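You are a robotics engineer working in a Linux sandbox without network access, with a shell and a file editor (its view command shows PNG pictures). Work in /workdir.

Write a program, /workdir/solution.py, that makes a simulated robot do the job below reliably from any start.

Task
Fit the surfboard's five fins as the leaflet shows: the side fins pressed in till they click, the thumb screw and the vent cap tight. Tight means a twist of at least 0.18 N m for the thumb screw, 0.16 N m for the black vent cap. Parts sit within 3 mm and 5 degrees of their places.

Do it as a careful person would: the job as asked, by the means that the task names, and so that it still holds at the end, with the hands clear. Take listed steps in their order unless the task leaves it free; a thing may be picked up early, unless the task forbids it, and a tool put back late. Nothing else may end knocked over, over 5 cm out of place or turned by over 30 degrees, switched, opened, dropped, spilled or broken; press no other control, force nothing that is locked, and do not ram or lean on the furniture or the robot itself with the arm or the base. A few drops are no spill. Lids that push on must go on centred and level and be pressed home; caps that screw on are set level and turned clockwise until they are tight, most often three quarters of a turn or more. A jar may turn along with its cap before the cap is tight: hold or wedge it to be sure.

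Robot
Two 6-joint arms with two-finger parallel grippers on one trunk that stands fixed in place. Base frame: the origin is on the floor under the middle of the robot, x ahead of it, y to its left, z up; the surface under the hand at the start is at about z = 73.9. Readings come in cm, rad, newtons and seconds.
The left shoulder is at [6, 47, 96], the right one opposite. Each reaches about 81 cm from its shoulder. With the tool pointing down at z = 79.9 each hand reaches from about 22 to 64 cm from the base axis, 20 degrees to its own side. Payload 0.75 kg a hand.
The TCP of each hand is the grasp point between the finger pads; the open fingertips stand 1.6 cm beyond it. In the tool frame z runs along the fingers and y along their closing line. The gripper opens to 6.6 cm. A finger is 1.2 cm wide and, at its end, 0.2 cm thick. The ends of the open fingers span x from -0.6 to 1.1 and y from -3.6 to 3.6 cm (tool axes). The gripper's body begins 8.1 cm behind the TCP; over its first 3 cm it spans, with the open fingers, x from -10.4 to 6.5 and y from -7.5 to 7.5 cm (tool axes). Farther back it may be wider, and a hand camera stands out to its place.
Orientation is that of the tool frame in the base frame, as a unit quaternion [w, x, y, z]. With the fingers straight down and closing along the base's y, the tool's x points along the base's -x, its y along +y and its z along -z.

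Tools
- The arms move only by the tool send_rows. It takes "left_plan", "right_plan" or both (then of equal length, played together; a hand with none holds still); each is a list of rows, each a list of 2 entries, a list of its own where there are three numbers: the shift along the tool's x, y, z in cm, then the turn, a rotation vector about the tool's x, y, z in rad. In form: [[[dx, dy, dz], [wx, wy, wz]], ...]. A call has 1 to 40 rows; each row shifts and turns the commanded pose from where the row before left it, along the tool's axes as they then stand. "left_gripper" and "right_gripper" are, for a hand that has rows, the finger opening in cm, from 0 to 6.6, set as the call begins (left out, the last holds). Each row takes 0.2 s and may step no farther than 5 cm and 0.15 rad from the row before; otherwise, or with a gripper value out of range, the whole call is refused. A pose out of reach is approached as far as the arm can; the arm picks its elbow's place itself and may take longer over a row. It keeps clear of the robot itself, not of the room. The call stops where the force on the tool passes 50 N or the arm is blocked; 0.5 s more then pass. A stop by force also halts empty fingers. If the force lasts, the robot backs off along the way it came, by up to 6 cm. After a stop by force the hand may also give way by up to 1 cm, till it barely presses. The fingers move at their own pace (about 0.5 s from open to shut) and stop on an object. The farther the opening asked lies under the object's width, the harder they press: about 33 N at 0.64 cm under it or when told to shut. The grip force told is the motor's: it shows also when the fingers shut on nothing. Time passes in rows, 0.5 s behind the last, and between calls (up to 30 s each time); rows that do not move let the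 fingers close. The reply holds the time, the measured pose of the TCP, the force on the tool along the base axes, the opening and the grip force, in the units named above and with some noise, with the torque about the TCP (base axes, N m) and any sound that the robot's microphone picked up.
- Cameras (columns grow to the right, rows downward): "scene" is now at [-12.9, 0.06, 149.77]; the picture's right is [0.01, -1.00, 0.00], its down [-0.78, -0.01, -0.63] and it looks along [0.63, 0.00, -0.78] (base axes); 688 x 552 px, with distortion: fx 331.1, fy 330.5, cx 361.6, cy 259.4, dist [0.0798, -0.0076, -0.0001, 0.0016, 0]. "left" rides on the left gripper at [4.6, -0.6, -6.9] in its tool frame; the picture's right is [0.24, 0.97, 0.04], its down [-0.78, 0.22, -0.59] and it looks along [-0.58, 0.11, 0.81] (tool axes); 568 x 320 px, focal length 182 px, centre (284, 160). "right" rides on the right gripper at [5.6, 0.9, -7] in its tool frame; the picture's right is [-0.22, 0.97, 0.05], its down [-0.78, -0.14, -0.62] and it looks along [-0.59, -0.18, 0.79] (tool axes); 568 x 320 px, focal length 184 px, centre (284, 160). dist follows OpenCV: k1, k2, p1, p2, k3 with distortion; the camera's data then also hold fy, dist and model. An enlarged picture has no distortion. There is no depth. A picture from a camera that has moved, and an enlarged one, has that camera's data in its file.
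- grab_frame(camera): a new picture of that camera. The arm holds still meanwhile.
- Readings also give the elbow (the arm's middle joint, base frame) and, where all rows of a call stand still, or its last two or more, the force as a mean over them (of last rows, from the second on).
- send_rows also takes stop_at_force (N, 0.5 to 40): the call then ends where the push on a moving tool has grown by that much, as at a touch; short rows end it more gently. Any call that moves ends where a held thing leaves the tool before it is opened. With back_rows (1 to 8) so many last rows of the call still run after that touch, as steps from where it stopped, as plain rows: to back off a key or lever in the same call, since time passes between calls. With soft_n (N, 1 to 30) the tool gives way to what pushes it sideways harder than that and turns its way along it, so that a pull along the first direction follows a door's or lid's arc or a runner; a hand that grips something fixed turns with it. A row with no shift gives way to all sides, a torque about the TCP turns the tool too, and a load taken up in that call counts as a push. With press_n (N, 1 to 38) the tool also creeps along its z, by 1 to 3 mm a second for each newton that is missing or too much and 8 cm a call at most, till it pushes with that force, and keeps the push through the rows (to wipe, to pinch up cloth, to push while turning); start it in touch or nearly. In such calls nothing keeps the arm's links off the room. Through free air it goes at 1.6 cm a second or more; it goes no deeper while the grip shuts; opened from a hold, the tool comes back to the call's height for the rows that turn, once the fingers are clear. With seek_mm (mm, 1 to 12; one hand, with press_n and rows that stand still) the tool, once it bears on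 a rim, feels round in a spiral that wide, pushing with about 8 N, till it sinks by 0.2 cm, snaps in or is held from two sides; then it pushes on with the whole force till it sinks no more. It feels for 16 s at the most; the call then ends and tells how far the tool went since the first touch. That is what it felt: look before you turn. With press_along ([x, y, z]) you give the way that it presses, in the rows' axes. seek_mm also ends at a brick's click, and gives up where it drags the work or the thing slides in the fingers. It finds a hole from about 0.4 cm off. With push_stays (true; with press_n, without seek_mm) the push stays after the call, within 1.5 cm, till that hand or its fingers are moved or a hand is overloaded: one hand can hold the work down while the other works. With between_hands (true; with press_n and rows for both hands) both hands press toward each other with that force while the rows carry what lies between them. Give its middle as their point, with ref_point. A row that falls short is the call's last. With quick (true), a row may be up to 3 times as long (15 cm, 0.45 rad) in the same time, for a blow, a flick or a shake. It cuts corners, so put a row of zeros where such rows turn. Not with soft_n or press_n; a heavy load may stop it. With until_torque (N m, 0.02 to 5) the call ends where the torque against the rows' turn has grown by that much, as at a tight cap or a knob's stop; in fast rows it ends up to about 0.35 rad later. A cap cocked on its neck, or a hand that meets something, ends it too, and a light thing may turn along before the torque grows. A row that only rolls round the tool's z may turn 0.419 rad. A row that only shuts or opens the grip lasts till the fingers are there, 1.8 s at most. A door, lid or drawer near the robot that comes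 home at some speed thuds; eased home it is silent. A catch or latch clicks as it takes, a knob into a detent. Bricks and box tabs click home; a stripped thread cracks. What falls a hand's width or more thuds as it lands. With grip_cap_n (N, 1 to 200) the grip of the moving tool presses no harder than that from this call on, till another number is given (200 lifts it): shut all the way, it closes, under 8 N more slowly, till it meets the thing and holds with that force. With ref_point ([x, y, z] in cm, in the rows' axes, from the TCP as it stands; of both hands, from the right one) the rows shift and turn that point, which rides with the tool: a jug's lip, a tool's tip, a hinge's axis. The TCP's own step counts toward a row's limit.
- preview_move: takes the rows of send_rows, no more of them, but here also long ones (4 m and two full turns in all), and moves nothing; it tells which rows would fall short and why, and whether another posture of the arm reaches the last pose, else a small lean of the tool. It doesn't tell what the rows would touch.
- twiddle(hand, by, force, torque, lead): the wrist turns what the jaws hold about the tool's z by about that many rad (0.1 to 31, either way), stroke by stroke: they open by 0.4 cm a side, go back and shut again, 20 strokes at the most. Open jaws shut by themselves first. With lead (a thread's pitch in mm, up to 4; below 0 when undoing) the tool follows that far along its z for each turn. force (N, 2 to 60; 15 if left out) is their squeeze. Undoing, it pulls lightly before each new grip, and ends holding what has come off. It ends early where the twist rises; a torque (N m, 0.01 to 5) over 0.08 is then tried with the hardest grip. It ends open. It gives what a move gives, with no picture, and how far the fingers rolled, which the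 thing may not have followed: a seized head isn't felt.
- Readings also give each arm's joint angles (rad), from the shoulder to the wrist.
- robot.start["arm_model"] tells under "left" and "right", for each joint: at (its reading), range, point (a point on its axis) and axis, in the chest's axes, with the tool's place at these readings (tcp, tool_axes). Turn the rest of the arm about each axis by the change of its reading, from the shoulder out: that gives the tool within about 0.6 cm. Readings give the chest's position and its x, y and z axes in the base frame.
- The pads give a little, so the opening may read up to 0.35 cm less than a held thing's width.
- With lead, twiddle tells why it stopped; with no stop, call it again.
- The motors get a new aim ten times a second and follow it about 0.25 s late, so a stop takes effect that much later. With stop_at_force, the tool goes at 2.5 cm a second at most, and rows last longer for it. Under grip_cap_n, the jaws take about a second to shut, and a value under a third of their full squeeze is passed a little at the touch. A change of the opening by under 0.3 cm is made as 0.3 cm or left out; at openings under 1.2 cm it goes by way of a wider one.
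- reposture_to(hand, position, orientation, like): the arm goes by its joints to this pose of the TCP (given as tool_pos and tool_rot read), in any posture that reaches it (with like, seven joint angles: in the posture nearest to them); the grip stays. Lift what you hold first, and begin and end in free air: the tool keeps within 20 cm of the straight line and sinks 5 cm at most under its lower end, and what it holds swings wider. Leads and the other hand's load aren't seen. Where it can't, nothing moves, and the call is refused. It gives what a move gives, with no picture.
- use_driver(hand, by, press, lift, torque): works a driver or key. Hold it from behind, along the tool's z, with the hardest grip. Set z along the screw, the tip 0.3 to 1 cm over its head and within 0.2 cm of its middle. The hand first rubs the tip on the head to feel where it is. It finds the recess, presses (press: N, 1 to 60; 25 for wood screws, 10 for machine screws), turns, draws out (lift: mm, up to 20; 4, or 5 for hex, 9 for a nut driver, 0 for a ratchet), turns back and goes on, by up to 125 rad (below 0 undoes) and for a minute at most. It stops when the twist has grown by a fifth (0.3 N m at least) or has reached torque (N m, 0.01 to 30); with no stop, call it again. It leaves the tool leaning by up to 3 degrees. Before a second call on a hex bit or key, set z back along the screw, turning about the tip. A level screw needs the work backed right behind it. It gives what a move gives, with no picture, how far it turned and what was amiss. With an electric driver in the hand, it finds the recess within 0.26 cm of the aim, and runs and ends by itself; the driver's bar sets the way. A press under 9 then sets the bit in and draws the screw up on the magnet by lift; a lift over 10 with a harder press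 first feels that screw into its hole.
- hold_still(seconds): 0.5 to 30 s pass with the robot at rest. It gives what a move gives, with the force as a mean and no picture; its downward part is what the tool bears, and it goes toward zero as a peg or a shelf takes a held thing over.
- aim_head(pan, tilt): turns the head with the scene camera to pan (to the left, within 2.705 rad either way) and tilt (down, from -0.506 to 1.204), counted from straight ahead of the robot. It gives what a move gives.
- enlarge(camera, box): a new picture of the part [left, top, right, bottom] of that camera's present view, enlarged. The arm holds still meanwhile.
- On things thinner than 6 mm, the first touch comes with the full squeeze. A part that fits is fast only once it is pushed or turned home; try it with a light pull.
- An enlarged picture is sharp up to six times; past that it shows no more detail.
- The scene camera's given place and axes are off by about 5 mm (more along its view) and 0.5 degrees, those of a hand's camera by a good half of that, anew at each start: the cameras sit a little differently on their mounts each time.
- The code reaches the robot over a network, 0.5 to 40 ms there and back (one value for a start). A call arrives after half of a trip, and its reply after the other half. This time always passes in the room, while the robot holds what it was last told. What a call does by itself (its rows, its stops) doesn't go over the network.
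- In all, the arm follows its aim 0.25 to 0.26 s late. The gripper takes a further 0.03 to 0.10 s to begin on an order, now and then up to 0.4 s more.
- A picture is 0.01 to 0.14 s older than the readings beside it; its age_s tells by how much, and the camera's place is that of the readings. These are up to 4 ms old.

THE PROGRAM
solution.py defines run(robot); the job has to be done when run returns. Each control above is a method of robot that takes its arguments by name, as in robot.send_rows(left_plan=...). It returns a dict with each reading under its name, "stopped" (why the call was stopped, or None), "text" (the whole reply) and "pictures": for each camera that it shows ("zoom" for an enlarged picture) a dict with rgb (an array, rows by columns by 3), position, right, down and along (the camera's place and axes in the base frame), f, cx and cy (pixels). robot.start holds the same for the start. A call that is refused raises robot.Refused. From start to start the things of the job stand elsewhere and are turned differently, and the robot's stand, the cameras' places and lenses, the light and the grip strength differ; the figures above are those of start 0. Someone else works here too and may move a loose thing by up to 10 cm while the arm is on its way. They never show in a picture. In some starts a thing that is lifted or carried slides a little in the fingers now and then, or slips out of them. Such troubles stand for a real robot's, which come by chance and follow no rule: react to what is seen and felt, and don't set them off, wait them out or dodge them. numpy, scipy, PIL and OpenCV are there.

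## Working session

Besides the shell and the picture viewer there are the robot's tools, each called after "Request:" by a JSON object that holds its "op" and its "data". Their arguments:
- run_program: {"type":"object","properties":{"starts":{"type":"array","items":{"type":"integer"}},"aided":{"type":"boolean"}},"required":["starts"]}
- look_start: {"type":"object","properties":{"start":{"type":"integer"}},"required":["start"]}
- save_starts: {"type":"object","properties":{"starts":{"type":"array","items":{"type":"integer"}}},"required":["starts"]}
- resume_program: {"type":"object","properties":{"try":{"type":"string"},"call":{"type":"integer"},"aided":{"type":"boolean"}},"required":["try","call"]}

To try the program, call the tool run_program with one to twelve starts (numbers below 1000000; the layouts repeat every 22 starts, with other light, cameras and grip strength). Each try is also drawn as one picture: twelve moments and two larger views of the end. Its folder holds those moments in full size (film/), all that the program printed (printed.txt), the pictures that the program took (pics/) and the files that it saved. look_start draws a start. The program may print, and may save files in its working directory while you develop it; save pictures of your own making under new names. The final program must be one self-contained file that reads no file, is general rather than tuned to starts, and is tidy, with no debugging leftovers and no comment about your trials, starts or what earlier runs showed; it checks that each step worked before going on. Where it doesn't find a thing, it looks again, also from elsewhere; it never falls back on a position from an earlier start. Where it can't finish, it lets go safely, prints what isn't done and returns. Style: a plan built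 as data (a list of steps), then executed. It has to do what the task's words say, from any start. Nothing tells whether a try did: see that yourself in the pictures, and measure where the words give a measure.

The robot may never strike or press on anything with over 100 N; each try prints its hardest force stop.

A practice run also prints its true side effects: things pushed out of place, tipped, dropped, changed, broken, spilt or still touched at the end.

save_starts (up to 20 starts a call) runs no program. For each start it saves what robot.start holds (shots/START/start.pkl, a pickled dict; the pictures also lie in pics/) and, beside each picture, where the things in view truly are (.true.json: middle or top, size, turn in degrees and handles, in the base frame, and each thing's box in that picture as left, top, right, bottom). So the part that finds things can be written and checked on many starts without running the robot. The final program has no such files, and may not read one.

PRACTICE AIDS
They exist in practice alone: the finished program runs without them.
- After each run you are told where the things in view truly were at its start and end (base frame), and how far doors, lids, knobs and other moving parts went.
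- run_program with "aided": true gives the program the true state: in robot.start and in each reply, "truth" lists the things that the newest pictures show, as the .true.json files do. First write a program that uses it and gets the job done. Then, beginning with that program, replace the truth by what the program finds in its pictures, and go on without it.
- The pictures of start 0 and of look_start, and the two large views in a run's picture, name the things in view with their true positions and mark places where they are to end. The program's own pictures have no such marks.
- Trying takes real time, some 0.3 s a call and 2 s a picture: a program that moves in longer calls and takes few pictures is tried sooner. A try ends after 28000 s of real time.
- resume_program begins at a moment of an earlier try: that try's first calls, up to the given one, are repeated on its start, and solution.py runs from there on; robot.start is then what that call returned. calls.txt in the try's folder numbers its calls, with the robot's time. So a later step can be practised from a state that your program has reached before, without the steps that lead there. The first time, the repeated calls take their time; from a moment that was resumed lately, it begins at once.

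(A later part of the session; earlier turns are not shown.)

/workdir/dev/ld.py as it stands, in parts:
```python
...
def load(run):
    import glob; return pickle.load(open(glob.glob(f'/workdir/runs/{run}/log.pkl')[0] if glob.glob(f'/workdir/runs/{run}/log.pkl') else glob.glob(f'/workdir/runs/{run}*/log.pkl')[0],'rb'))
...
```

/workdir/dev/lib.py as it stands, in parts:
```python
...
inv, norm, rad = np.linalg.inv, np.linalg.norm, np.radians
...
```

```bash
cd /workdir/dev && grep -E '^(plan|TROUBLE|drawn|STEP.*holder)' ../runs/020_start5/out.txt | cut -c1-200; python show.py 020_start5 570-641; cat > mv.py <<'E'
from ld import *
import glob,sys
for f in sorted(glob.glob('../runs/%s/log.pkl'%sys.argv[1])):
    L=pickle.load(open(f,'rb')); last={}
    for n,(name,kw,rep) in enumerate([('',{},L['start'])]+L['log']):
        if name in('send_rows','hold_still'): continue
        for t in rep.get('truth') or []:
            if t['name'] in('fin holder','leaflet'):
                c=np.array(t['centre'][:2])
                if t['name'] in last and norm(c-last[t['name']][0])>.25: print(f[8:20],t['name'],*last[t['name']],'->',c,n)
                last[t['name']]=c,n
E
python mv.py '020*'; grep -E '^(take|TROUBLE)' ../runs/020_start11/out.txt | cut -c1-200
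```

```text
drawn 0.00
STEP #122 bring the screw holder within reach
plan 1.70 [-1.05 -0. -0.16][180. 48. 180.] [ 5.8 -8.22 2.32]
STEP #562 put the screw holder back
plan 1.72 [-1.05 -0. -0.16][180. 48. 180.] [ 43.02 -14.53 -6.54]
TROUBLE #586 the screw holder is not to be seen where it was ['return_holder', 'move_holder', 'see_holder', 'measure']
TROUBLE #597 the screw holder is not to be seen where it was ['return_holder', 'move_holder', 'see_holder', 'measure']
TROUBLE #608 the screw holder is not to be seen where it was ['return_holder', 'move_holder', 'see_holder', 'measure']
TROUBLE #619 the screw holder is not to be seen where it was ['return_holder', 'move_holder', 'see_holder', 'measure']
78 #574 ['s', 'r'] [('screw holder', {'s': 0.63, 'r': 0.9}), ('Boxes', {'s': 0.31, 'r': 0.21})]
79 #586 ['s', 'r'] [('screw holder', {'s': 0.18, 'r': 0.4}), ('Boxes', {'s': 0.0, 'r': 0.0})]
80 #597 ['s', 'r'] [('screw holder', {'s': 0.18, 'r': 0.35}), ('Boxes', {'s': 0.0, 'r': 0.0})]
81 #608 ['s', 'r'] [('screw holder', {'s': 0.28, 'r': 0.33}), ('Boxes', {'s': 0.0, 'r': 0.0})]
82 #619 ['s', 'r'] [('screw holder', {'s': 0.16, 'r': 0.41}), ('Boxes', {'s': 0.0, 'r': 0.0})]
020_start14/ fin holder [46.4 -4.2] 60 -> [42.4 -6. ] 75
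020_start14/ fin holder [42.4 -6. ] 835 -> [46.2 -4.7] 849
020_start18/ fin holder [44.6 -2.3] 59 -> [43.6 -2.7] 75
020_start18/ fin holder [43.6 -2.7] 786 -> [44.4 -2.3] 797
TROUBLE #55 the red fin is out of reach ['insert', 'pick', 'grasp']
TROUBLE #66 the red fin is out of reach ['insert', 'pick', 'grasp']
TROUBLE #77 the red fin is out of reach ['insert', 'pick', 'grasp']
TROUBLE #88 the red fin is out of reach ['insert', 'pick', 'grasp']
```

```bash
cd /workdir && wc -l src/* && cat src/50_fins.py
```

```text
   78 src/10_geom.py
  296 src/20_arm.py
  154 src/30_picture.py
   44 src/35_board.py
  177 src/37_shapes.py
  195 src/40_rig.py
   83 src/45_part.py
  231 src/50_fins.py
  244 src/60_knobs.py
   57 src/70_plan.py
 1559 total
# ---------------------------------------------------------------- fins

class FinWork:
    """The right hand takes a fin out of the holder and passes it to the left, which fits it."""

    ROW = [("orange", -12), ("orange", -6), ("yellow", 0), ("yellow", 6), ("red", 12)]
    HOLDER_HEIGHT = 2.6
    OPENING = 3.2

    def __init__(self, rig):
        self.rig, self.holder, self.slid = rig, None, 0
        self.fitted, self.clicks_before = {}, 0

    def waiting(self):
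        """The fins that are not in their boxes yet, with their poses in the holder; the last is next."""
        return [(Fin(name, self.rig.size, True), frame(place=self.rig.size * y * Y))
                for name, y in self.ROW[:len(self.ROW) - len(self.fitted)]]

    def obstacles(self):
        """Points all over the fins and their holder."""
        top = self.rig.size * grid((-7.5, -15), (7.5, 15), 0, 1.5).reshape(-1, 3)
        return np.concatenate([carry(self.holder, top),
                               *(carry(self.holder @ seat, shape.filled()) for shape, seat in self.waiting()),
                               *(carry(self.rig.seat(box), shape.filled()) for box, shape in self.fitted.items())])

    def find_holder(self):
        rig = self.rig
        places = grid((22, -38), (72, 22), rig.bench + self.HOLDER_HEIGHT * rig.size, .6).reshape(-1, 3)
        picture = rig.without_hands(rig.look("scene", np.r_[places - 8 * X, places + 15 * Z]))
        turns = turn(rad(np.arange(-150, -29, 4))[:, None] * Z)
        score, holder = search(self.waiting(), picture, places[~rig.over_board(places, -2)], turns)
        if score < .15:
            raise Missing("no fins are to be seen in the holder")
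        self.holder = holder
        self.see_waiting(0)

    def see_waiting(self, index, arm=None):
        """The pose of a waiting fin, which must stand near where the holder was last seen."""
        shape, seat = self.waiting()[index]
        pose = self.rig.measure([Body(shape, self.holder @ seat, (.6, .6, .15, .025, .005, .04))], "in the holder", arm)
        self.holder = upright(pose[:3, 3], yaw_of(pose)) @ inv(seat)
        return pose

    def way_out(self, shape, pose):
        """The fin's poses out of its slot, out from under the board's tail, and up."""
        risen = shifted(pose, (shape.depth + .7) * Z)
        drawn = next(each for each in (shifted(risen, by * pose[:3, 0]) for by in itertools.count())
                     if not self.rig.over_board(carry(each, shape.points), 1.5).any())
        return [risen, drawn, shifted(drawn, 14 * Z)]

    def pick_grip(self, shape, pose, spare):
        """The right hand's leeway and pose at the tip of a fin that stands there."""
        hands = [pose @ backed(hand_pose(shape.spot(.4, .76), 180, lean), .9) for lean in (55, 60, 50, 65, 45, 70, 40)]
        return max(((min(.05, self.rig.right.leeway(hand, backed(hand, 5), spare=spare)), hand) for hand in hands),
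                   key=lambda choice: choice[0])

    def grasp(self, index):
        """Take hold of one of the waiting fins."""
        rig, arm = self.rig, self.rig.right
        shape, pose = Fin(self.waiting()[index][0].name, rig.size), self.see_waiting(index)
        leeway, hand = self.pick_grip(shape, pose, .5)
        if leeway < 0:
            raise Trouble(f"the {shape.title} is out of reach")
        grip = inv(pose) @ hand
        arm.travel(backed(hand, 6), rig.bench + 22, self.OPENING)
        for back in (5, 0):
            pose = self.see_waiting(index, arm)
            arm.move(backed(pose @ grip, back), 1., within=.15)
        fin = Part(rig, shape, pose)
        fin.clasp(arm)
        return fin

    def slide_holder(self, fin, by):
        """Slide the holder along its row by a fin that stands in it."""
        way = by * self.holder[:3, 1]
        fin.arm.move(shifted(fin.arm.pose(), way), .4)
        self.holder, self.slid = shifted(self.holder, way), self.slid + by

    def draw_near(self):
        """Bring the next fin within the right hand's reach."""
        arm, (shape, seat) = self.rig.right, self.waiting()[-1]
        if self.pick_grip(shape, self.holder @ seat, .9)[0] < 0:
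            by = next((by for by in range(12) if self.pick_grip(shape, self.holder @ shifted(seat, -by * Y), 2.5)[0] > 0), 12)
            handle = self.grasp(0)
            self.slide_holder(handle, -by)
            handle.release(self.OPENING)
            arm.move(backed(arm.pose(), 6), 1.)
            self.rig.park(arm)
            self.find_holder()

    def pick(self):
        arm = self.rig.right
        self.find_holder()
        self.draw_near()
        fin = self.grasp(-1)
        if self.slid and len(self.waiting()) == 1:
            self.slide_holder(fin, -self.slid)
        risen, drawn, high = map(fin.hand_for, self.way_out(fin.shape, fin.pose))
        arm.move(risen, .4, within=.3)
        self.rig.carried = fin
        arm.move(drawn, 1.)
        arm.move(arm.reachable(high), 2.)
        return fin

    def see_held(self, fin):
        """Measure how the fin sits in the hand."""
        fin.check_hold(fin.arm)
        body = Body(fin.shape, fin.pose, (.5, .1, .5, .015, .1, .015))
        fin.put(self.rig.measure([body], "in the hand", self.rig.left, (1.8, 1.2, .8, .5, .3, .15)), fin.arm)

    def hand_over(self, fin, grip):
        rig, left, right = self.rig, self.rig.left, self.rig.right
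        meeting = upright((37, 6, rig.bench + 18.5), rad(-90))
        right.move(fin.hand_for(meeting), 2.)
        left.travel(backed(meeting @ grip, 10), rig.bench + 29, self.OPENING)
        self.see_held(fin)
        left.move(backed(fin.pose @ grip, 6), 1., within=.2)
        left.move(fin.pose @ grip, 1.)
        self.see_held(fin)
        left.move(fin.pose @ grip, .5, within=.12)
        fin.clasp(left)
        right.grip(self.OPENING)
        right.move(backed(right.pose(), 7), 1.5)
        right.move(hand_pose(right.shoulder + [27, 14, 8], 90, 55))

    def lean_needed(self, pose, grip):
        """The least tilt of the fin toward the robot with which the left hand gets it to the pose."""
        for tilt in rad(np.arange(0, 25, .5)):
            hand = pose @ frame(turn(X * tilt)) @ grip
            if self.rig.left.leeway(hand, shifted(hand, 2.5 * Z)) > 0:
                break
        return tilt

    def grip_for(self, shape, box):
        grips = [backed(hand_pose(shape.spot(.03, .43), 0, lean), .9) for lean in (35, 30, 40, 45, 50)]
        return min(grips, key=lambda grip: self.lean_needed(self.rig.seat(box), grip))

    def mouth(self, fin, box):
        """The pose in which the held fin's tab meets its slot."""
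        seat = self.rig.seat(box)
        return seat @ frame(turn(X * self.lean_needed(seat, inv(fin.seat)))) @ frame(place=fin.shape.depth * Z)

    def set_in(self, fin, box):
        """Bring the tab over its slot and feel it in."""
        rig, arm, shape = self.rig, self.rig.left, fin.shape
        hand = fin.hand_for(self.mouth(fin, box))
        arm.travel(shifted(hand, 2 * Z), hand[2, 3] + 15 * rig.size)
        self.see_held(fin)
        arm.move(fin.hand_for(shifted(self.mouth(fin, box), .9 * Z)), .5, within=.12)
        for spread in (.2, .3, .4):
            self.see_held(fin)
            mouth = self.mouth(fin, box)
            arm.move(fin.hand_for(shifted(mouth, .3 * Z)), .5, within=.08)
            if fin.feel_in(mouth, .45, spread):
                return mouth
            fin.lift_off(mouth, .9)
        raise Trouble(f"the {shape.title} does not go into its box")

    @property
    def clicked(self):
        return self.rig.link.clicks > self.clicks_before

    def let_stand(self, fin, box):
        """Let go of the fin in its slot; one that leans is nudged upright with the open fingers."""
        arm, seat = self.rig.left, self.rig.seat(box)
        hand, leans = arm.pose(), tilt_of(fin.pose) > .03
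        between = carry(shifted(seat, (fin.pose - seat)[2, 3] * Z) @ inv(fin.seat), Z)
        fin.release(1.7)
        if leans:
            turns = (turn(seat[:3, 0] * more) @ hand[:3, :3] for more in rad(np.arange(0, 15, .5)))
            goals = (frame(axes, between - axes[:, 2]) for axes in turns)
            arm.move(next((goal for goal in goals if arm.leeway(goal) > 0), hand), .2, within=.12)
        arm.grip(self.OPENING)
        back = np.cross(seat[:3, 1], np.cross(seat[:3, 1], arm.pose()[:3, 2]))
        arm.move(arm.reachable(shifted(arm.pose(), 7 * back), 0), 1.)

    def insert(self, box):
        """Bring the next fin from the holder and stand it in its box."""
        rig, (shape, _) = self.rig, self.waiting()[-1]
        try:
            fin = rig.carried or self.pick()
        except Missing as missing:
            if self.misfit(shape, box) is None:
                raise missing
        else:
            if fin.arm is rig.right:
                self.hand_over(fin, self.grip_for(shape, box))
            self.clicks_before = rig.link.clicks
            mouth = self.set_in(fin, box)
            fin.sink(mouth, shape.depth + .2)
            for force in (5,) if box == "centre" or tilt_of(mouth) > .03 else (5, 10, 15, 20):
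                if not self.clicked:
                    fin.bear(mouth, force, .1)
            self.let_stand(fin, box)
        self.fitted[box] = shape

    def misfit(self, shape, box):
        """The nudge by which the fin in the box is off its place, or None if none stands there."""
        body = Body(shape, self.rig.seat(box), (.1, .03, .5, .03, .05, .01))
        with contextlib.suppress(Missing):
            return gap(body.expected, self.rig.measure([body], "in its box", None, (1.2, .8, .5, .3, .15)))

    def press_on_top(self, shape, box, forces):
        """Press the fin down with the shut fingers on its edge above the tab, till it clicks."""
        arm, seat, spot = self.rig.left, self.rig.seat(box), shape.spot(.14, .805)
        hands = [seat @ hand_pose(spot, -90, -lean) @ frame(place=(-.3, 0, -1.65)) for lean in range(40)]
        hand = max(hands, key=lambda each: min(.08, arm.leeway(each, shifted(each, 3 * Z))))
        arm.travel(shifted(hand, 3 * Z), hand[2, 3] + 5, 0)
        arm.move(shifted(hand, .9 * Z), .5, within=.08)
        for force in (0, 0, 1, 2, *forces):
            if not self.clicked:
                arm.bear([shifted(hand, (arm.pose()[2, 3] - hand[2, 3] - .2) * Z)], force, carry(seat, spot))
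        arm.relax()
        arm.move(shifted(hand, 3 * Z), 1.)

    def press_home(self, box, clicks):
        """Make sure that the fin is all the way in and, if its box has a catch, that this has clicked."""
        shape, forces = self.fitted[box], range(5, 41 if clicks else 16, 5)
        for again in (False, True):
            if again or (clicks and not self.clicked):
                self.clicks_before = self.rig.link.clicks
                self.press_on_top(shape, box, forces)
            self.rig.park(self.rig.left)
            miss = self.misfit(shape, box)
            if miss is None:
                raise Missing(f"the {shape.title} does not stand in its box")
            if norm(miss[:3]) < .3 and norm(miss[3:]) < rad(4) and (self.clicked or again or not clicks):
                return
        raise Trouble(f"the {shape.title} is not home")
```

```bash
cd /workdir && cat src/60_knobs.py src/70_plan.py
```

```text
# ---------------------------------------------------------------- thumb screw and vent cap

class KnobWork:
    """The right hand stands the screw holder on the board's tail, where the left can reach the knobs."""

    STANDS = [(4, -9), (6, -8.5), (8, -8), (1.5, -9.5), (9.5, -7.5)]     # in the board's frame
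    HOLD = np.array([.22, 0, 1.25])     # a held knob's middle in the tool frame

    def __init__(self, rig, fins):
        self.rig, self.fins = rig, fins
        self.waiting, self.block, self.home = list(Block.SEATS), None, None
        self.height = None      # of the knob that stands in its hole

    def stored(self, name):
        """A knob and its pose in the holder."""
        knob = Knob(name, self.rig.size)
        return knob, frame(place=knob.size * Block.SEATS[name] * X + knob.stored * Z)

    def find_holder(self):
        """Look for the holder where it was last, then all over the bench and the board's tail."""
        rig = self.rig
        if self.block:
            with contextlib.suppress(Missing):
                return self.see_holder(self.block)
        shape = self.block.shape if self.block else Block(rig.size)
        places = grid((22, -50), (74, 30 if self.block else 12), rig.bench + shape.depth, .5).reshape(-1, 3)
        places[rig.over_board(places), 2] = rig.board[2, 3] + shape.depth
        picture = rig.without_hands(rig.look("scene", places))
        parts = [*map(self.stored, self.waiting), *[(shape, frame())] * bool(self.block)]
        guesses = [search(parts, picture, places, turn(rad(np.arange(first, first + 45, 7.5))[:, None] * Z), .3)
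                   for first in range(0, 360, 45)]
        for _, pose in sorted(guesses, key=lambda guess: -guess[0]):
            with contextlib.suppress(Missing):
                self.see_holder(Part(rig, shape, pose))
                shape.colour = sample(blurred(picture.rgb, 1.5), picture.project(self.block.pose[:3, 3]))
                return
        raise Missing("the screw holder is not to be seen")

    def see_holder(self, block, arm=None):
        """Correct the holder's pose, which must be known roughly."""
        spread = (.5, .5, .4, .05, .1, .05) if block.arm else (.5, .5, .05, .005, .005, .1)
        pose = self.rig.measure([Body(block.shape, block.pose, spread)], "where it was", arm,
                                (1.2, .8, .5, .3, .15), .42 if arm else .6)
        block.put(upright(pose[:3, 3], yaw_of(pose)), block.arm)
        self.block = block

    def grip_on_holder(self, along, lean, side):
        """The right hand's pose across the holder, with the fingertips just clear of what it stands on."""
        hand = hand_pose(0 * X, 180, lean, side)
        tips = carry(hand, np.concatenate([corners(loft)[:4] for loft in gripper_lofts(6.6)[:2]]))
        return shifted(hand, along * X - np.r_[tips[:, :2].mean(0), tips[:, 2].min() + self.block.shape.depth - .35])

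    def plan_move(self, start, goals):
        """The room (cm) that the best way of moving the holder leaves, its grip and its goal."""
        arm, obstacles = self.rig.right, self.fins.obstacles()

        def room(hand):
            hands = [shifted(hand, up * Z) for up in (0, 3, 6, 9)]
            return min(1.8, 30 * arm.leeway(*hands[:2]), *(clearance(each, 6.6, obstacles) for each in hands))

        best = -np.inf, None, None
        for side, along, lean in itertools.product((0, 7, -7, 14, -14), (0, -2, 2, -4, 4), (-20, -30, -10, -40, 0, -48, 10)):
            grip = self.grip_on_holder(along, lean, side)
            flaw = .05 * abs(side) + .05 * abs(along) + .003 * abs(lean + 20)
            at_start = room(start @ grip) if 1.8 - flaw > best[0] else -np.inf
            for rank, goal in enumerate(goals):
                if at_start - flaw - .02 * rank > best[0]:
                    best = max(best, (min(at_start, room(goal @ grip)) - flaw - .02 * rank, grip, goal),
                               key=lambda choice: choice[0])
        return best

    def move_holder(self, grip, goal):
        rig, arm, block = self.rig, self.rig.right, self.block
        over = rig.bench + 19.5 * rig.size
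        if not rig.carried:
            arm.travel(arm.reachable(shifted(block.pose @ grip, 6 * Z), 0), over, 6.6)
            for _ in range(2):
                self.see_holder(block, arm)
                arm.move(shifted(block.pose @ grip, 3 * Z), 1., within=.12)
            arm.move(block.pose @ grip, .6, within=.15)
            block.clasp(arm)
            rig.carried, self.home = block, block.pose if self.home is None else self.home
        arm.move(shifted(arm.pose(), 3 * Z), .6)
        arm.travel(block.hand_for(shifted(goal, 2.5 * Z)), over, step=1.5)
        self.see_holder(block, arm)
        arm.move(block.hand_for(shifted(goal, .6 * Z)), .4, within=.2)
        block.sink(goal, .8)
        block.release(6.6)
        block.put(upright(np.r_[block.pose[:2, 3], goal[2, 3]], yaw_of(block.pose)))
        arm.move(shifted(arm.pose(), 3.5 * Z), .6)
        rig.park(arm)
        self.find_holder()

    def beside(self, pose):
        """Poses of the holder that are a little farther from the fins."""
        return [nudged(pose, np.r_[2.8 * self.fins.holder[:3, 0], rad(yaw) * Z]) for yaw in (0, 15, -15)]

    def fetch_holder(self):
        rig = self.rig
        stands = [rig.board @ upright(rig.size * np.array([x, y, Block.HEIGHT]), np.pi) for x, y in self.STANDS]
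        over_screw = self.stored("screw")[1] @ hand_pose((self.HOLD[2] + 3) * Z, 180)
        stands = [stand for stand in stands if rig.left.leeway(stand @ over_screw) > .05] or stands
        if rig.carried:
            return self.move_holder(None, max(stands, key=lambda stand: rig.right.leeway(self.block.hand_for(stand))))
        rig.park(rig.right)
        self.fins.find_holder()
        self.find_holder()
        room, grip, stand = self.plan_move(self.block.pose, stands)
        if room < .9 and self.home is None:
            aside = max(self.beside(self.block.pose), key=lambda pose: self.plan_move(pose, stands)[0])
            self.move_holder(*self.plan_move(self.block.pose, [aside])[1:])
            room, grip, stand = self.plan_move(self.block.pose, stands)
        self.move_holder(grip, stand)

    def return_holder(self):
        if self.rig.carried:
            return self.move_holder(None, self.beside(self.home)[0])
        self.fins.find_holder()
        self.find_holder()
        room, grip, goal = self.plan_move(self.block.pose, [self.home])
        if room < .9:
            room, grip, goal = self.plan_move(self.block.pose, [self.home, *self.beside(self.home)])
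        self.move_holder(grip, goal)

    def hand_at(self, place, yaw):
        return hand_pose(place, yaw) @ frame(place=-self.HOLD)

    def best_yaw(self, place, rise):
        """For the left hand round a knob there: clear of the fins, with both cameras' views apart."""
        arm, obstacles = self.rig.left, self.fins.obstacles()
        to_head = unit(self.rig.head[:3, 3] - place)
        sight = place + np.arange(3, 25, .5)[:, None] * to_head

        def merit(yaw):
            hands = self.hand_at(place, yaw), self.hand_at(place + rise * Z, yaw)
            apart = norm(unit((hands[0] @ arm.eye)[:3, 3] - place) - to_head)
            return (min(1.5, 20 * arm.leeway(*hands), clearance(hands[0], 4.5, obstacles))
                    + .3 * min(clearance(hand, 3, sight) for hand in hands) + .6 * min(apart, .8))

        return max(range(0, 360, 10), key=merit)

    def pick(self, name):
        rig, arm = self.rig, self.rig.left
        shape, seat = self.stored(name)
        self.find_holder()
        spread, reaches = (.4, .4, .05, .01, .01, .001), (.6, .4, .25, .15)
        pose = rig.measure([Body(shape, self.block.pose @ seat, spread)], "in its holder", None, reaches)
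        yaw = self.best_yaw(pose[:3, 3], 2)
        arm.travel(self.hand_at(pose[:3, 3] + 3 * Z, yaw), rig.board[2, 3] + 17, shape.thick + 1.6)
        for height in (1.5, 0, 0):
            pose = rig.measure([Body(shape, pose, spread)], "in its holder", arm, reaches)
            arm.move(self.hand_at(pose[:3, 3] + height * Z, yaw), .5, within=.07)
        knob = Part(rig, shape, pose)
        knob.clasp(arm)
        rig.carried = knob
        arm.move(shifted(arm.pose(), 2.5 * Z), .3)
        return knob

    def see_held(self, knob):
        knob.check_hold(knob.arm)
        body = Body(knob.shape, knob.pose, (.2, .2, .2, .02, .02, .001))
        knob.put(self.rig.measure([body], "in the hand", knob.arm, (.6, .4, .25, .15), .3), knob.arm)

    def set_in(self, knob):
        rig, arm, shape = self.rig, self.rig.left, knob.shape
        plate = Fin.PLATE[3] * rig.size * (shape.name == "screw")
        place = rig.seat(shape.name)[:3, 3] + (plate + shape.depth) * Z
        mouth = upright(place, yaw_of(self.hand_at(place, self.best_yaw(place, -1)) @ knob.seat))
        self.height = place[2] - plate - .4
        arm.travel(knob.hand_for(shifted(mouth, 2 * Z)), rig.board[2, 3] + 19)
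        arm.move(knob.hand_for(shifted(mouth, .8 * Z)), .5, within=.12)
        for spread in (.15, .2, .3):
            self.see_held(knob)
            arm.move(knob.hand_for(shifted(mouth, .3 * Z)), .5, within=.07)
            if knob.feel_in(mouth, plate + .2, spread):
                return knob.sink(mouth, 1.6)
            knob.lift_off(mouth, .8)
        raise Trouble(f"the {shape.title} does not go into its hole")

    def insert(self, name):
        """Bring the knob from the holder and stand it in its hole."""
        try:
            knob = self.rig.carried or self.pick(name)
        except Missing:
            if self.height is None:
                raise
            self.see_set(Knob(name, self.rig.size))
        else:
            self.set_in(knob)
            self.height = knob.pose[2, 3]
            knob.release(knob.shape.thick + 1.3)
        self.waiting.remove(name)

    def see_set(self, shape, arm=None):
        """Where the knob is that stands in its hole."""
        pose = frame(place=np.r_[self.rig.seat(shape.name)[:2, 3], self.height])
        pose = self.rig.measure([Body(shape, pose, (.03, .03, .3, .001, .001, .001))], "in its hole", arm, (.5, .3, .15))
        self.height = pose[2, 3]
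        return pose[:3, 3]

    @staticmethod
    def is_tight(felt, torque):
        """Whether the knob has stood well over that torque, or, with slipping pads, a little over it for long."""
        return (len(felt) > 3 and min(felt[-4:]) > torque + .14) or sum(each > torque + .05 for each in felt) > 60

    def stroke(self, knob, torque, felt):
        """Turn the held knob clockwise: fast till it resists, then in small steps whose torques go into felt."""
        arm, place = knob.arm, knob.pose[:3, 3]
        end = arm.low[5] + .05
        if max(felt[-5:], default=0) < .1 and arm.roll_to(end, self.HOLD, .1, until_torque=.09):
            return
        for count in range(45):
            step = np.clip((torque + .2 - (felt[-1] if count else 0)) / 6, 0, .05)
            arm.roll_to(arm.command[5] - step, self.HOLD, rest=5)
            felt.append(arm.reading("ft_torque")[2])
            wandered, loose = norm(knob.pose[:3, 3] - place) > .35, count > 5 and max(felt[-5:]) < .1
            if wandered or loose or arm.command[5] < end or self.is_tight(felt, torque):
                return

    def tighten(self, name, torque):
        """Screw the knob down stroke by stroke."""
        rig, arm, shape, felt = self.rig, self.rig.left, Knob(name, self.rig.size), []
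        place = np.r_[rig.seat(name)[:2, 3], self.height]
        if norm(arm.pose()[:3, 3] - place) > 3:
            arm.travel(self.hand_at(place + 1.5 * Z, self.best_yaw(place, 1)), rig.board[2, 3] + 19, shape.thick + 1.3)
        looking = arm.joints()[5]
        for _ in range(20):
            place = self.see_set(shape, arm)
            if norm(carry(arm.pose(), self.HOLD) - place) > .25:
                arm.move(self.hand_at(place, np.degrees(yaw_of(arm.pose()))), .3, within=.1)
            arm.roll_to(arm.high[5] - .08, 0 * X)
            arm.move(self.hand_at(place, np.degrees(yaw_of(arm.pose()))), .3, within=.07)
            knob = Part(rig, shape, frame(place=place))
            knob.clasp(arm)
            self.stroke(knob, torque, felt)
            arm.grip(shape.thick + 1.5)
            if self.is_tight(felt, torque):
                self.height = None
                arm.move(shifted(arm.pose(), 4 * Z), 1.)
                return rig.park(arm)
            arm.roll_to(looking, 0 * X)
        raise Trouble(f"the {shape.title} does not come tight")


# ---------------------------------------------------------------- the job

ATTEMPTS = 4


def make_plan(rig, fins, knobs):
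    """The steps in the leaflet's order: what each is called, what does it, and with which arguments."""
    plan = [
        ("find the board", rig.find_board, ()),
        ("calibrate the left arm", rig.calibrate, ("left",)),
        ("calibrate the right arm", rig.calibrate, ("right",)),
        ("set the red centre fin in", fins.insert, ("centre",)),
        ("seat the red centre fin", fins.press_home, ("centre", False)),
        ("bring the screw holder within reach", knobs.fetch_holder, ()),
        ("set the thumb screw in", knobs.insert, ("screw",)),
        ("tighten the thumb screw", knobs.tighten, ("screw", .18)),
        ("set the vent cap in", knobs.insert, ("vent",)),
        ("tighten the vent cap", knobs.tighten, ("vent", .16)),
        ("put the screw holder back", knobs.return_holder, ()),
    ]
    for box in ("far rear", "near rear", "far front", "near front"):
        plan += [(f"set the {box} fin in", fins.insert, (box,)),
                 (f"press the {box} fin till it clicks", fins.press_home, (box, True))]
    return plan


def carry_out(rig, title, action, arguments):
    """Do one step; after a trouble, draw the hands back and go on from what is then seen."""
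    for _ in range(ATTEMPTS):
        try:
            action(*arguments)
            return True
        except Trouble as trouble:
            print(f"{title}: {trouble}")
        with contextlib.suppress(Trouble):
            rig.draw_back()
    return False


def let_go(rig):
    """Lower what is still carried onto the board, open the fingers and take the hands away."""
    with contextlib.suppress(Trouble):
        if rig.carried:
            rig.carried.set_down(carry(rig.board, rig.size * np.array([6, -7, 0])))
        rig.draw_back()


def run(robot):
    rig = Rig(robot)
    fins = FinWork(rig)
    plan = make_plan(rig, fins, KnobWork(rig, fins))
    for number, step in enumerate(plan):
        if not carry_out(rig, *step):
            let_go(rig)
            print("Not done: " + "; ".join(title for title, _, _ in plan[number:]) + ".")
            return
    print("All five fins are fitted, and the thumb screw and the vent cap are tight.")
```

```bash
cd /workdir && cat src/10_geom.py src/20_arm.py
```

```text
import contextlib
import itertools

import cv2
import numpy as np
from scipy.optimize import least_squares
from scipy.spatial.transform import Rotation

inv, norm, rad = np.linalg.inv, np.linalg.norm, np.radians
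X, Y, Z = np.eye(3)


class Trouble(Exception):
    """A step did not work."""


class Missing(Trouble):
    """A thing is not where it was looked for."""


# ---------------------------------------------------------------- geometry

def turn(vector):
    return Rotation.from_rotvec(vector).as_matrix()


def frame(axes=np.eye(3), place=(0, 0, 0)):
    pose = np.eye(4)
    pose[:3, :3], pose[:3, 3] = axes, place
    return pose


def carry(pose, points):
    return np.asarray(points, float) @ pose[:3, :3].T + pose[:3, 3]


def shifted(pose, by):
    return frame(pose[:3, :3], pose[:3, 3] + by)


def nudged(pose, by):
    """The pose shifted by by[:3] and turned about its own origin by by[3:]."""
    return frame(turn(by[3:]) @ pose[:3, :3], pose[:3, 3] + by[:3])


def gap(start, goal):
    """The nudge that takes start to goal."""
    spin = Rotation.from_matrix(goal[:3, :3] @ start[:3, :3].T).as_rotvec()
    return np.r_[goal[:3, 3] - start[:3, 3], spin]


def unit(vectors):
    return vectors / (norm(vectors, axis=-1, keepdims=True) + 1e-12)


def upright(place, yaw):
    return frame(turn(Z * yaw), place)


def yaw_of(pose):
    return np.arctan2(pose[1, 0], pose[0, 0])


def tilt_of(pose):
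    return np.arccos(np.clip(pose[2, 2], -1, 1))


def hand_pose(place, yaw=0, lean=0, side=0):
    """Fingers down with the tool's x along yaw, then leant toward its x and y (degrees)."""
    down = np.diag([1., -1, -1])
    return frame(turn(Z * rad(yaw)) @ down @ turn(Y * rad(lean)) @ turn(-X * rad(side)), place)


def backed(pose, by):
    """The hand's pose drawn back along its fingers."""
    return shifted(pose, -by * pose[:3, 2])


# ---------------------------------------------------------------- the arms

def about(axis, angle):
    c, s = np.cos(angle), np.sin(angle)
    i, j = (axis + 1) % 3, (axis + 2) % 3
    axes = np.eye(3)
    axes[i, i], axes[i, j], axes[j, i], axes[j, j] = c, -s, s, c
    return axes


def gripper_lofts(opening):
    """Fingers, rail, body, camera mount and camera, each between two sections: x from, x to, y from, y to, z."""
    half = opening / 2
    finger = np.array([(-.25, .9, half - .03, half + .2, 1.7), (-2.8, 2.5, half + .5, half + 2.8, -4.6),
                       (-2.2, 2.6, half + .5, half + 2.8, -7.3)])
    other = finger[:, [0, 1, 3, 2, 4]] * (1, 1, -1, -1, 1)
    return np.array([finger[:2], other[:2], finger[1:], other[1:],
                     [(-2, 2, -7.5, 7.5, -7.3), (-2.5, 2.5, -7.5, 7.5, -10.3)],
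                     [(-4, 3, -3, 3, -8.3), (-3.3, 3.3, -3.3, 3.3, -26)],
                     [(-10.4, -9, -2.2, 2.2, -9), (-11.4, -4, -2.2, 2.2, -12.5)],
                     [(4.5, 6.5, -2, 2, -6.8), (2, 6.5, -2, 2, -9.4)]])


def corners(loft):
    return np.array([(x, y, z) for x0, x1, y0, y1, z in np.linspace(*loft, 3) for x in (x0, x1) for y in (y0, y1)])


def clearance(hand, opening, points):
    """The distance from the gripper at that pose to the nearest point; below 0 where one is inside."""
    points, least = carry(inv(hand), points), np.inf
    for front, back in gripper_lofts(opening):
        x0, x1, y0, y1 = (np.interp(points[:, 2], (back[4], front[4]), ends) for ends in zip(back[:4], front[:4]))
        beyond = np.array([np.maximum(low - values, values - high)
                           for values, low, high in zip(points.T, (x0, y0, back[4]), (x1, y1, front[4]))])
        least = min(least, (norm(np.maximum(beyond, 0), axis=0) + np.minimum(beyond.max(0), 0)).min())
    return least


class Arm:
    """Kinematics, calibration and motion of one arm. Poses are true ones unless called read."""

    JOINTS = [0, 1, 3, 4, 5, 6]
    PLAY = np.array([3, 13, 9, 4.5, 4, 3]) * 1e-3     # a command leads its joint by this
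    END_MARGIN = np.array([.1, .075, .24, .12, .1, .12])
    STIFFNESS = np.array([230, 250, 230, 80, 100, 20])  # N m for each rad
    STILL = [[0, 0, 0], [0, 0, 0]]

    def __init__(self, link, side):
        self.link, self.side = link, side
        model = link.robot.start["arm_model"][side]
        chest = np.array(link.robot.start["chest position"])
        points = np.array(model["point"])[self.JOINTS] + chest
        upper = points[2] - points[1]
        self.shoulder, self.sign = points[1], np.sign(model["axis"][0][2])
        self.upper, self.fore = norm(upper), norm(points[4] - points[2])
        self.hand = norm(model["tcp"] + chest - points[4])
        outward = about(2, self.sign * model["at"][0]) @ X
        self.crook = np.arctan2(upper @ outward, upper[2]) - model["at"][1]
        low, high = np.array(model["range"])[self.JOINTS].T
        self.low, self.high = low + self.END_MARGIN, high - self.END_MARGIN
        self.offset, self.flex = np.zeros(6), np.zeros(6)
        self.eye = inv(self.read_pose()) @ Picture(side, link.robot.start["pictures"][side]).pose
        self.local = np.zeros(6)        # what the last look near here found amiss
        self.command = self.joints()    # the commanded joint angles, which lead the read ones
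        self.load = np.zeros(6)         # the part of that lead which presses on something
        self.play = self.PLAY           # as learnt so far
        self.slid = np.zeros(6)         # the way in which each joint last moved slowly

    def reading(self, name):
        return self.link.state[f"{self.side}_{name}"]

    def read_pose(self):
        w, x, y, z = self.reading("tool_rot")
        return frame(Rotation.from_quat([x, y, z, w]).as_matrix(), self.reading("tool_pos"))

    def joints(self):
        pose = self.read_pose()
        angles = np.array(self.reading("joint angles"))[self.JOINTS]
        weights = np.repeat([1 / .02, 1 / .0006], 3)
        slope = self.jacobian(angles) * weights[:, None]
        miss = gap(self.forward(angles), pose) * weights
        return angles + np.linalg.solve(slope.T @ slope + np.eye(6) / .001 ** 2, slope.T @ miss)

    def chain(self, q):
        """The tool's pose, and a point and the direction of each joint's axis."""
        waist = about(2, self.sign * q[0])
        fore = waist @ about(1, q[1] + q[2])
        rolled = fore @ about(2, self.sign * q[3])
        hand = rolled @ about(1, q[4]) @ about(2, self.sign * q[5])
        elbow = self.shoulder + waist @ about(1, q[1] + self.crook) @ Z * self.upper
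        wrist = elbow + fore[:, 2] * self.fore
        points = np.array([self.shoulder, self.shoulder, elbow, wrist, wrist, wrist])
        axes = np.array([self.sign * Z, waist[:, 1], waist[:, 1], self.sign * fore[:, 2],
                         rolled[:, 1], self.sign * hand[:, 2]])
        return frame(hand, wrist + hand[:, 2] * self.hand), points, axes

    def forward(self, q):
        return self.chain(q)[0]

    def jacobian(self, q):
        tool, points, axes = self.chain(q)
        return np.r_[np.cross(axes, tool[:3, 3] - points).T, axes.T]

    def weight_torques(self, q):
        """Rough torques (N m) that the links' weight puts on the joints."""
        tool, points, axes = self.chain(q)
        shoulder, elbow, wrist = points[1:4]
        middles = np.array([.3 * shoulder + .7 * elbow, .37 * elbow + .63 * wrist,
                            .48 * wrist + .52 * tool[:3, 3] - tool[:3, 0]])
        borne = np.array([[1, 1, 1]] * 2 + [[0, 1, 1]] + [[0, 0, 1]] * 3) * [.8, .73, .72]
        moments = borne @ middles - borne.sum(1)[:, None] * points
        return .0981 * (moments[:, 0] * axes[:, 1] - moments[:, 1] * axes[:, 0])

    def inverse(self, pose):
        """Joint angles for a pose, elbow up; a pose beyond reach gives the stretched arm."""
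        wrist = pose[:3, 3] - pose[:3, 2] * self.hand - self.shoulder
        heading = np.arctan2(wrist[1], wrist[0])
        cosine = (wrist @ wrist - self.upper ** 2 - self.fore ** 2) / (2 * self.upper * self.fore)
        bend = np.arccos(np.clip(cosine, -1, 1))
        slope = np.arctan2(norm(wrist[:2]), wrist[2]) - np.arctan2(
            self.fore * np.sin(bend), self.upper + self.fore * np.cos(bend))
        rest = (about(2, heading) @ about(1, slope + bend)).T @ pose[:3, :3]
        return np.array([self.sign * heading, slope - self.crook, bend + self.crook,
                         self.sign * np.arctan2(rest[1, 2], rest[0, 2]),
                         np.arccos(np.clip(rest[2, 2], -1, 1)),
                         self.sign * np.arctan2(rest[2, 1], -rest[2, 0])])

    def hidden(self, q):
        """By how much the joints truly stand beyond their readings."""
        return self.offset + self.flex * self.weight_torques(q)

    def pose(self):
        q = self.joints()
        return nudged(self.forward(q + self.hidden(q)), self.local)

    def joints_for(self, pose):
        q = self.inverse(nudged(pose, -self.local))
        return q - self.hidden(q)

    def outward(self, pose):
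        return unit((pose[:3, 3] - self.hand * pose[:3, 2] - self.shoulder) * [1, 1, 0])

    def leeway(self, *poses, spare=.5):
        """The least angle left to any joint's end at the poses, moved spare cm outward; below 0 is out of reach."""
        q = np.array([self.joints_for(shifted(pose, spare * self.outward(pose))) for pose in poses])
        return min((q - self.low).min(), (self.high - q).min(), q[:, 4].min() - .15)

    def reachable(self, pose, leeway=.05, spare=.5, most=25.):
        """The pose, drawn toward the shoulder as far as is needed to reach it."""
        nearer = (shifted(pose, -by * self.outward(pose)) for by in most * np.linspace(0, 1, 30) ** 2)
        return next((each for each in nearer if self.leeway(each, spare=spare) > leeway), pose)

    def line_to(self, start, goal, count=40):
        """The joint angles along a straight line, or None if the arm cannot follow it."""
        way = gap(start, goal)
        path = np.array([self.joints_for(nudged(start, way * share)) for share in np.linspace(0, 1, count)])
        allowed = np.clip(path, self.low, self.high)
        beyond = abs(path - allowed).max(1)
        if beyond.max() < max(beyond[0], beyond[-1]) + .01 and abs(np.diff(path, axis=0)).max() < 1:
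            return allowed

    def path_to(self, goal, step):
        """Joint angles row by row, easing in and out: along a straight line if the arm can follow one."""
        path = self.line_to(self.pose(), goal)
        if path is None:
            path = np.linspace(self.joints(), np.clip(self.joints_for(goal), self.low, self.high), 10)
        ways = np.array([gap(*pair) for pair in itertools.pairwise(map(self.forward, path))])
        efforts = norm(ways[:, :3], axis=1), 28 * norm(ways[:, 3:], axis=1), 14 * abs(np.diff(path, axis=0)).max(1)
        lengths = np.r_[0, np.cumsum(np.max(efforts, 0) + 1e-9)] / step
        rows = np.arange(1, np.ceil(lengths[-1] + 2 * min(1, lengths[-1] / 3)) + 1)
        pace = np.minimum(np.minimum(rows, rows[::-1]), 3)
        return np.array([np.interp(lengths[-1] * np.cumsum(pace) / pace.sum(), lengths, q) for q in path.T]).T

    def drive(self, commands, grip=None, **options):
        """Send rows that take the commanded joint angles through commands; tell whether all ran."""
        commands = [self.command, *np.clip(commands, self.low - .01, self.high + .01)]
        rows = []
        for before, after in itertools.pairwise(map(self.forward, commands)):
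            way = gap(before, after)
            count = int(max(norm(way[:3]) / 4.8, norm(way[3:]) / .145)) + 1
            for k in range(count):
                axes = nudged(before, way * k / count)[:3, :3]
                rows.append((way.reshape(2, 3) @ axes / count).tolist())
        if grip is not None:
            options[f"{self.side}_gripper"] = float(grip)
        for k in range(0, len(rows), 40):
            reply = self.link.act("send_rows", **{f"{self.side}_plan": rows[k:k + 40]}, **options)
            stopped = reply["stopped"] or ""
            if stopped or "out of reach" in reply["text"]:
                self.command, self.load = self.joints(), np.zeros(6)
                if "left the tool" in stopped:
                    raise Trouble(f"something has slipped out of the {self.side} hand")
                if stopped and "torque" not in stopped:
                    raise Trouble(f"the {self.side} arm has met something")
                return False
        self.command = commands[-1]
        return True

    def follow(self, path, grip=None, load=None):
        """Take the read joint angles through path, leading each joint by what its friction needs.

        load is a further lead that makes the tool press. In free air a joint that has moved
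        slowly is taken to lead by just its play, and one that has turned back tells that play."""
        first, free = self.joints(), load is None and not self.load.any()
        lead = self.command - first if free else np.clip(self.command - first - self.load, -self.play, self.play)
        path = [*path, *[path[-1]] * (0 if free else 3 - len(path))]
        loads = np.linspace(self.load, np.zeros(6) if load is None else load, 4)
        commands, ways = [], np.zeros(6)
        for k, (before, q) in enumerate(itertools.pairwise([first, *path])):
            way = np.sign(q - before) * (abs(q - before) * len(path) > .0008)
            lead = np.where(way, way * np.clip(way * lead, self.play, 1.5 * self.play), lead)
            ways = np.where(way, way, ways)
            commands.append(q + lead + loads[min(k + 1, 3)])
        self.load = loads[-1]
        done = self.drive(commands, grip)
        last = self.joints()
        moved, lead = last - first, self.command - last
        slid = ways * (done & free & (ways * moved > .001) & (abs(moved).max() < .04 * len(path)))
        learnt = self.play + .15 * (slid * self.slid < 0) * (slid * lead - self.play)
        self.play = np.clip(learnt, self.PLAY / 3, self.PLAY * 3)
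        self.slid = np.where(abs(moved) > .001, slid, self.slid)
        lead = np.where(slid, (lead + slid * self.play) / 2, lead)
        self.command = last + (np.clip(lead, -self.play, self.play) if free and abs(moved).max() > .1 else lead)
        return done

    def move(self, goal, step=3., grip=None, within=None):
        """Move through free air; with within (cm), correct till the tool is that close."""
        goal = self.reachable(goal, 0, 0, 1.5)
        done = self.follow(self.path_to(goal, step), grip)
        for _ in range(5 if within else 0):
            miss = gap(self.pose(), goal)
            if not done or max(norm(miss[:3]), 6 * norm(miss[3:])) < within:
                break
            done = self.move(goal, .5)
        return done

    def travel(self, goal, over, grip=None, step=3.):
        """Go to goal by way of that height."""
        for pose in (self.pose(), goal):
            if pose[2, 3] < over - 1:
                self.move(self.reachable(shifted(pose, Z * (over - pose[2, 3])), 0), step)
        self.local = np.zeros(6)
        return self.move(goal, min(step, 2.), grip)

    def bear(self, goals, force, point):
        """Move through the poses while bearing down with that force at the point."""
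        q = self.joints()
        q += self.hidden(q)
        wrench = np.r_[-Z, np.cross(point - self.forward(q)[:3, 3], -Z)] * force / 100
        path = np.clip([self.joints_for(goal) for goal in goals], self.low, self.high)
        return self.follow(path, load=self.jacobian(q).T @ wrench / self.STIFFNESS)

    def roll_to(self, angle, pivot, step=.14, rest=0, **options):
        """Turn the last joint to the angle, round a point given in the tool frame, then rest for some rows."""
        start, middle = self.command, carry(self.forward(self.command), pivot)
        rolled = np.linspace(start, np.r_[start[:5], angle], int(abs(angle - start[5]) / step) + 2)[1:]
        commands = [self.inverse(shifted(pose, middle - carry(pose, pivot))) for pose in map(self.forward, rolled)]
        return self.drive(commands + commands[-1:] * rest, **options)

    def relax(self):
        """Stop pressing."""
        self.load = np.zeros(6)
        self.drive(np.linspace(self.command, self.joints(), 4)[1:])

    def grip(self, width):
        """Set the opening and tell what it comes to."""
        self.link.act("send_rows", **{f"{self.side}_plan": [self.STILL] * 4,
                                      f"{self.side}_gripper": float(width)})
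        return self.reading("width")


class Link:
    """The robot, its newest readings and the number of clicks it has heard."""

    def __init__(self, robot):
        self.robot, self.state, self.clicks = robot, dict(robot.start), 0

    def call(self, control, **arguments):
        try:
            reply = getattr(self.robot, control)(**arguments)
        except self.robot.Refused as refusal:
            raise Trouble(f"{control} was refused: {refusal}") from refusal
        self.clicks += "snap" in reply["text"] or "click" in reply["text"]
        return reply

    def act(self, control, **arguments):
        reply = self.call(control, **arguments)
        self.state.update(reply)
        return reply

    def picture(self, camera, box=None):
        if box is None:
            return Picture(camera, self.call("grab_frame", camera=camera)["pictures"][camera])
        return Picture(camera, self.call("enlarge", camera=camera, box=box)["pictures"]["zoom"])
```

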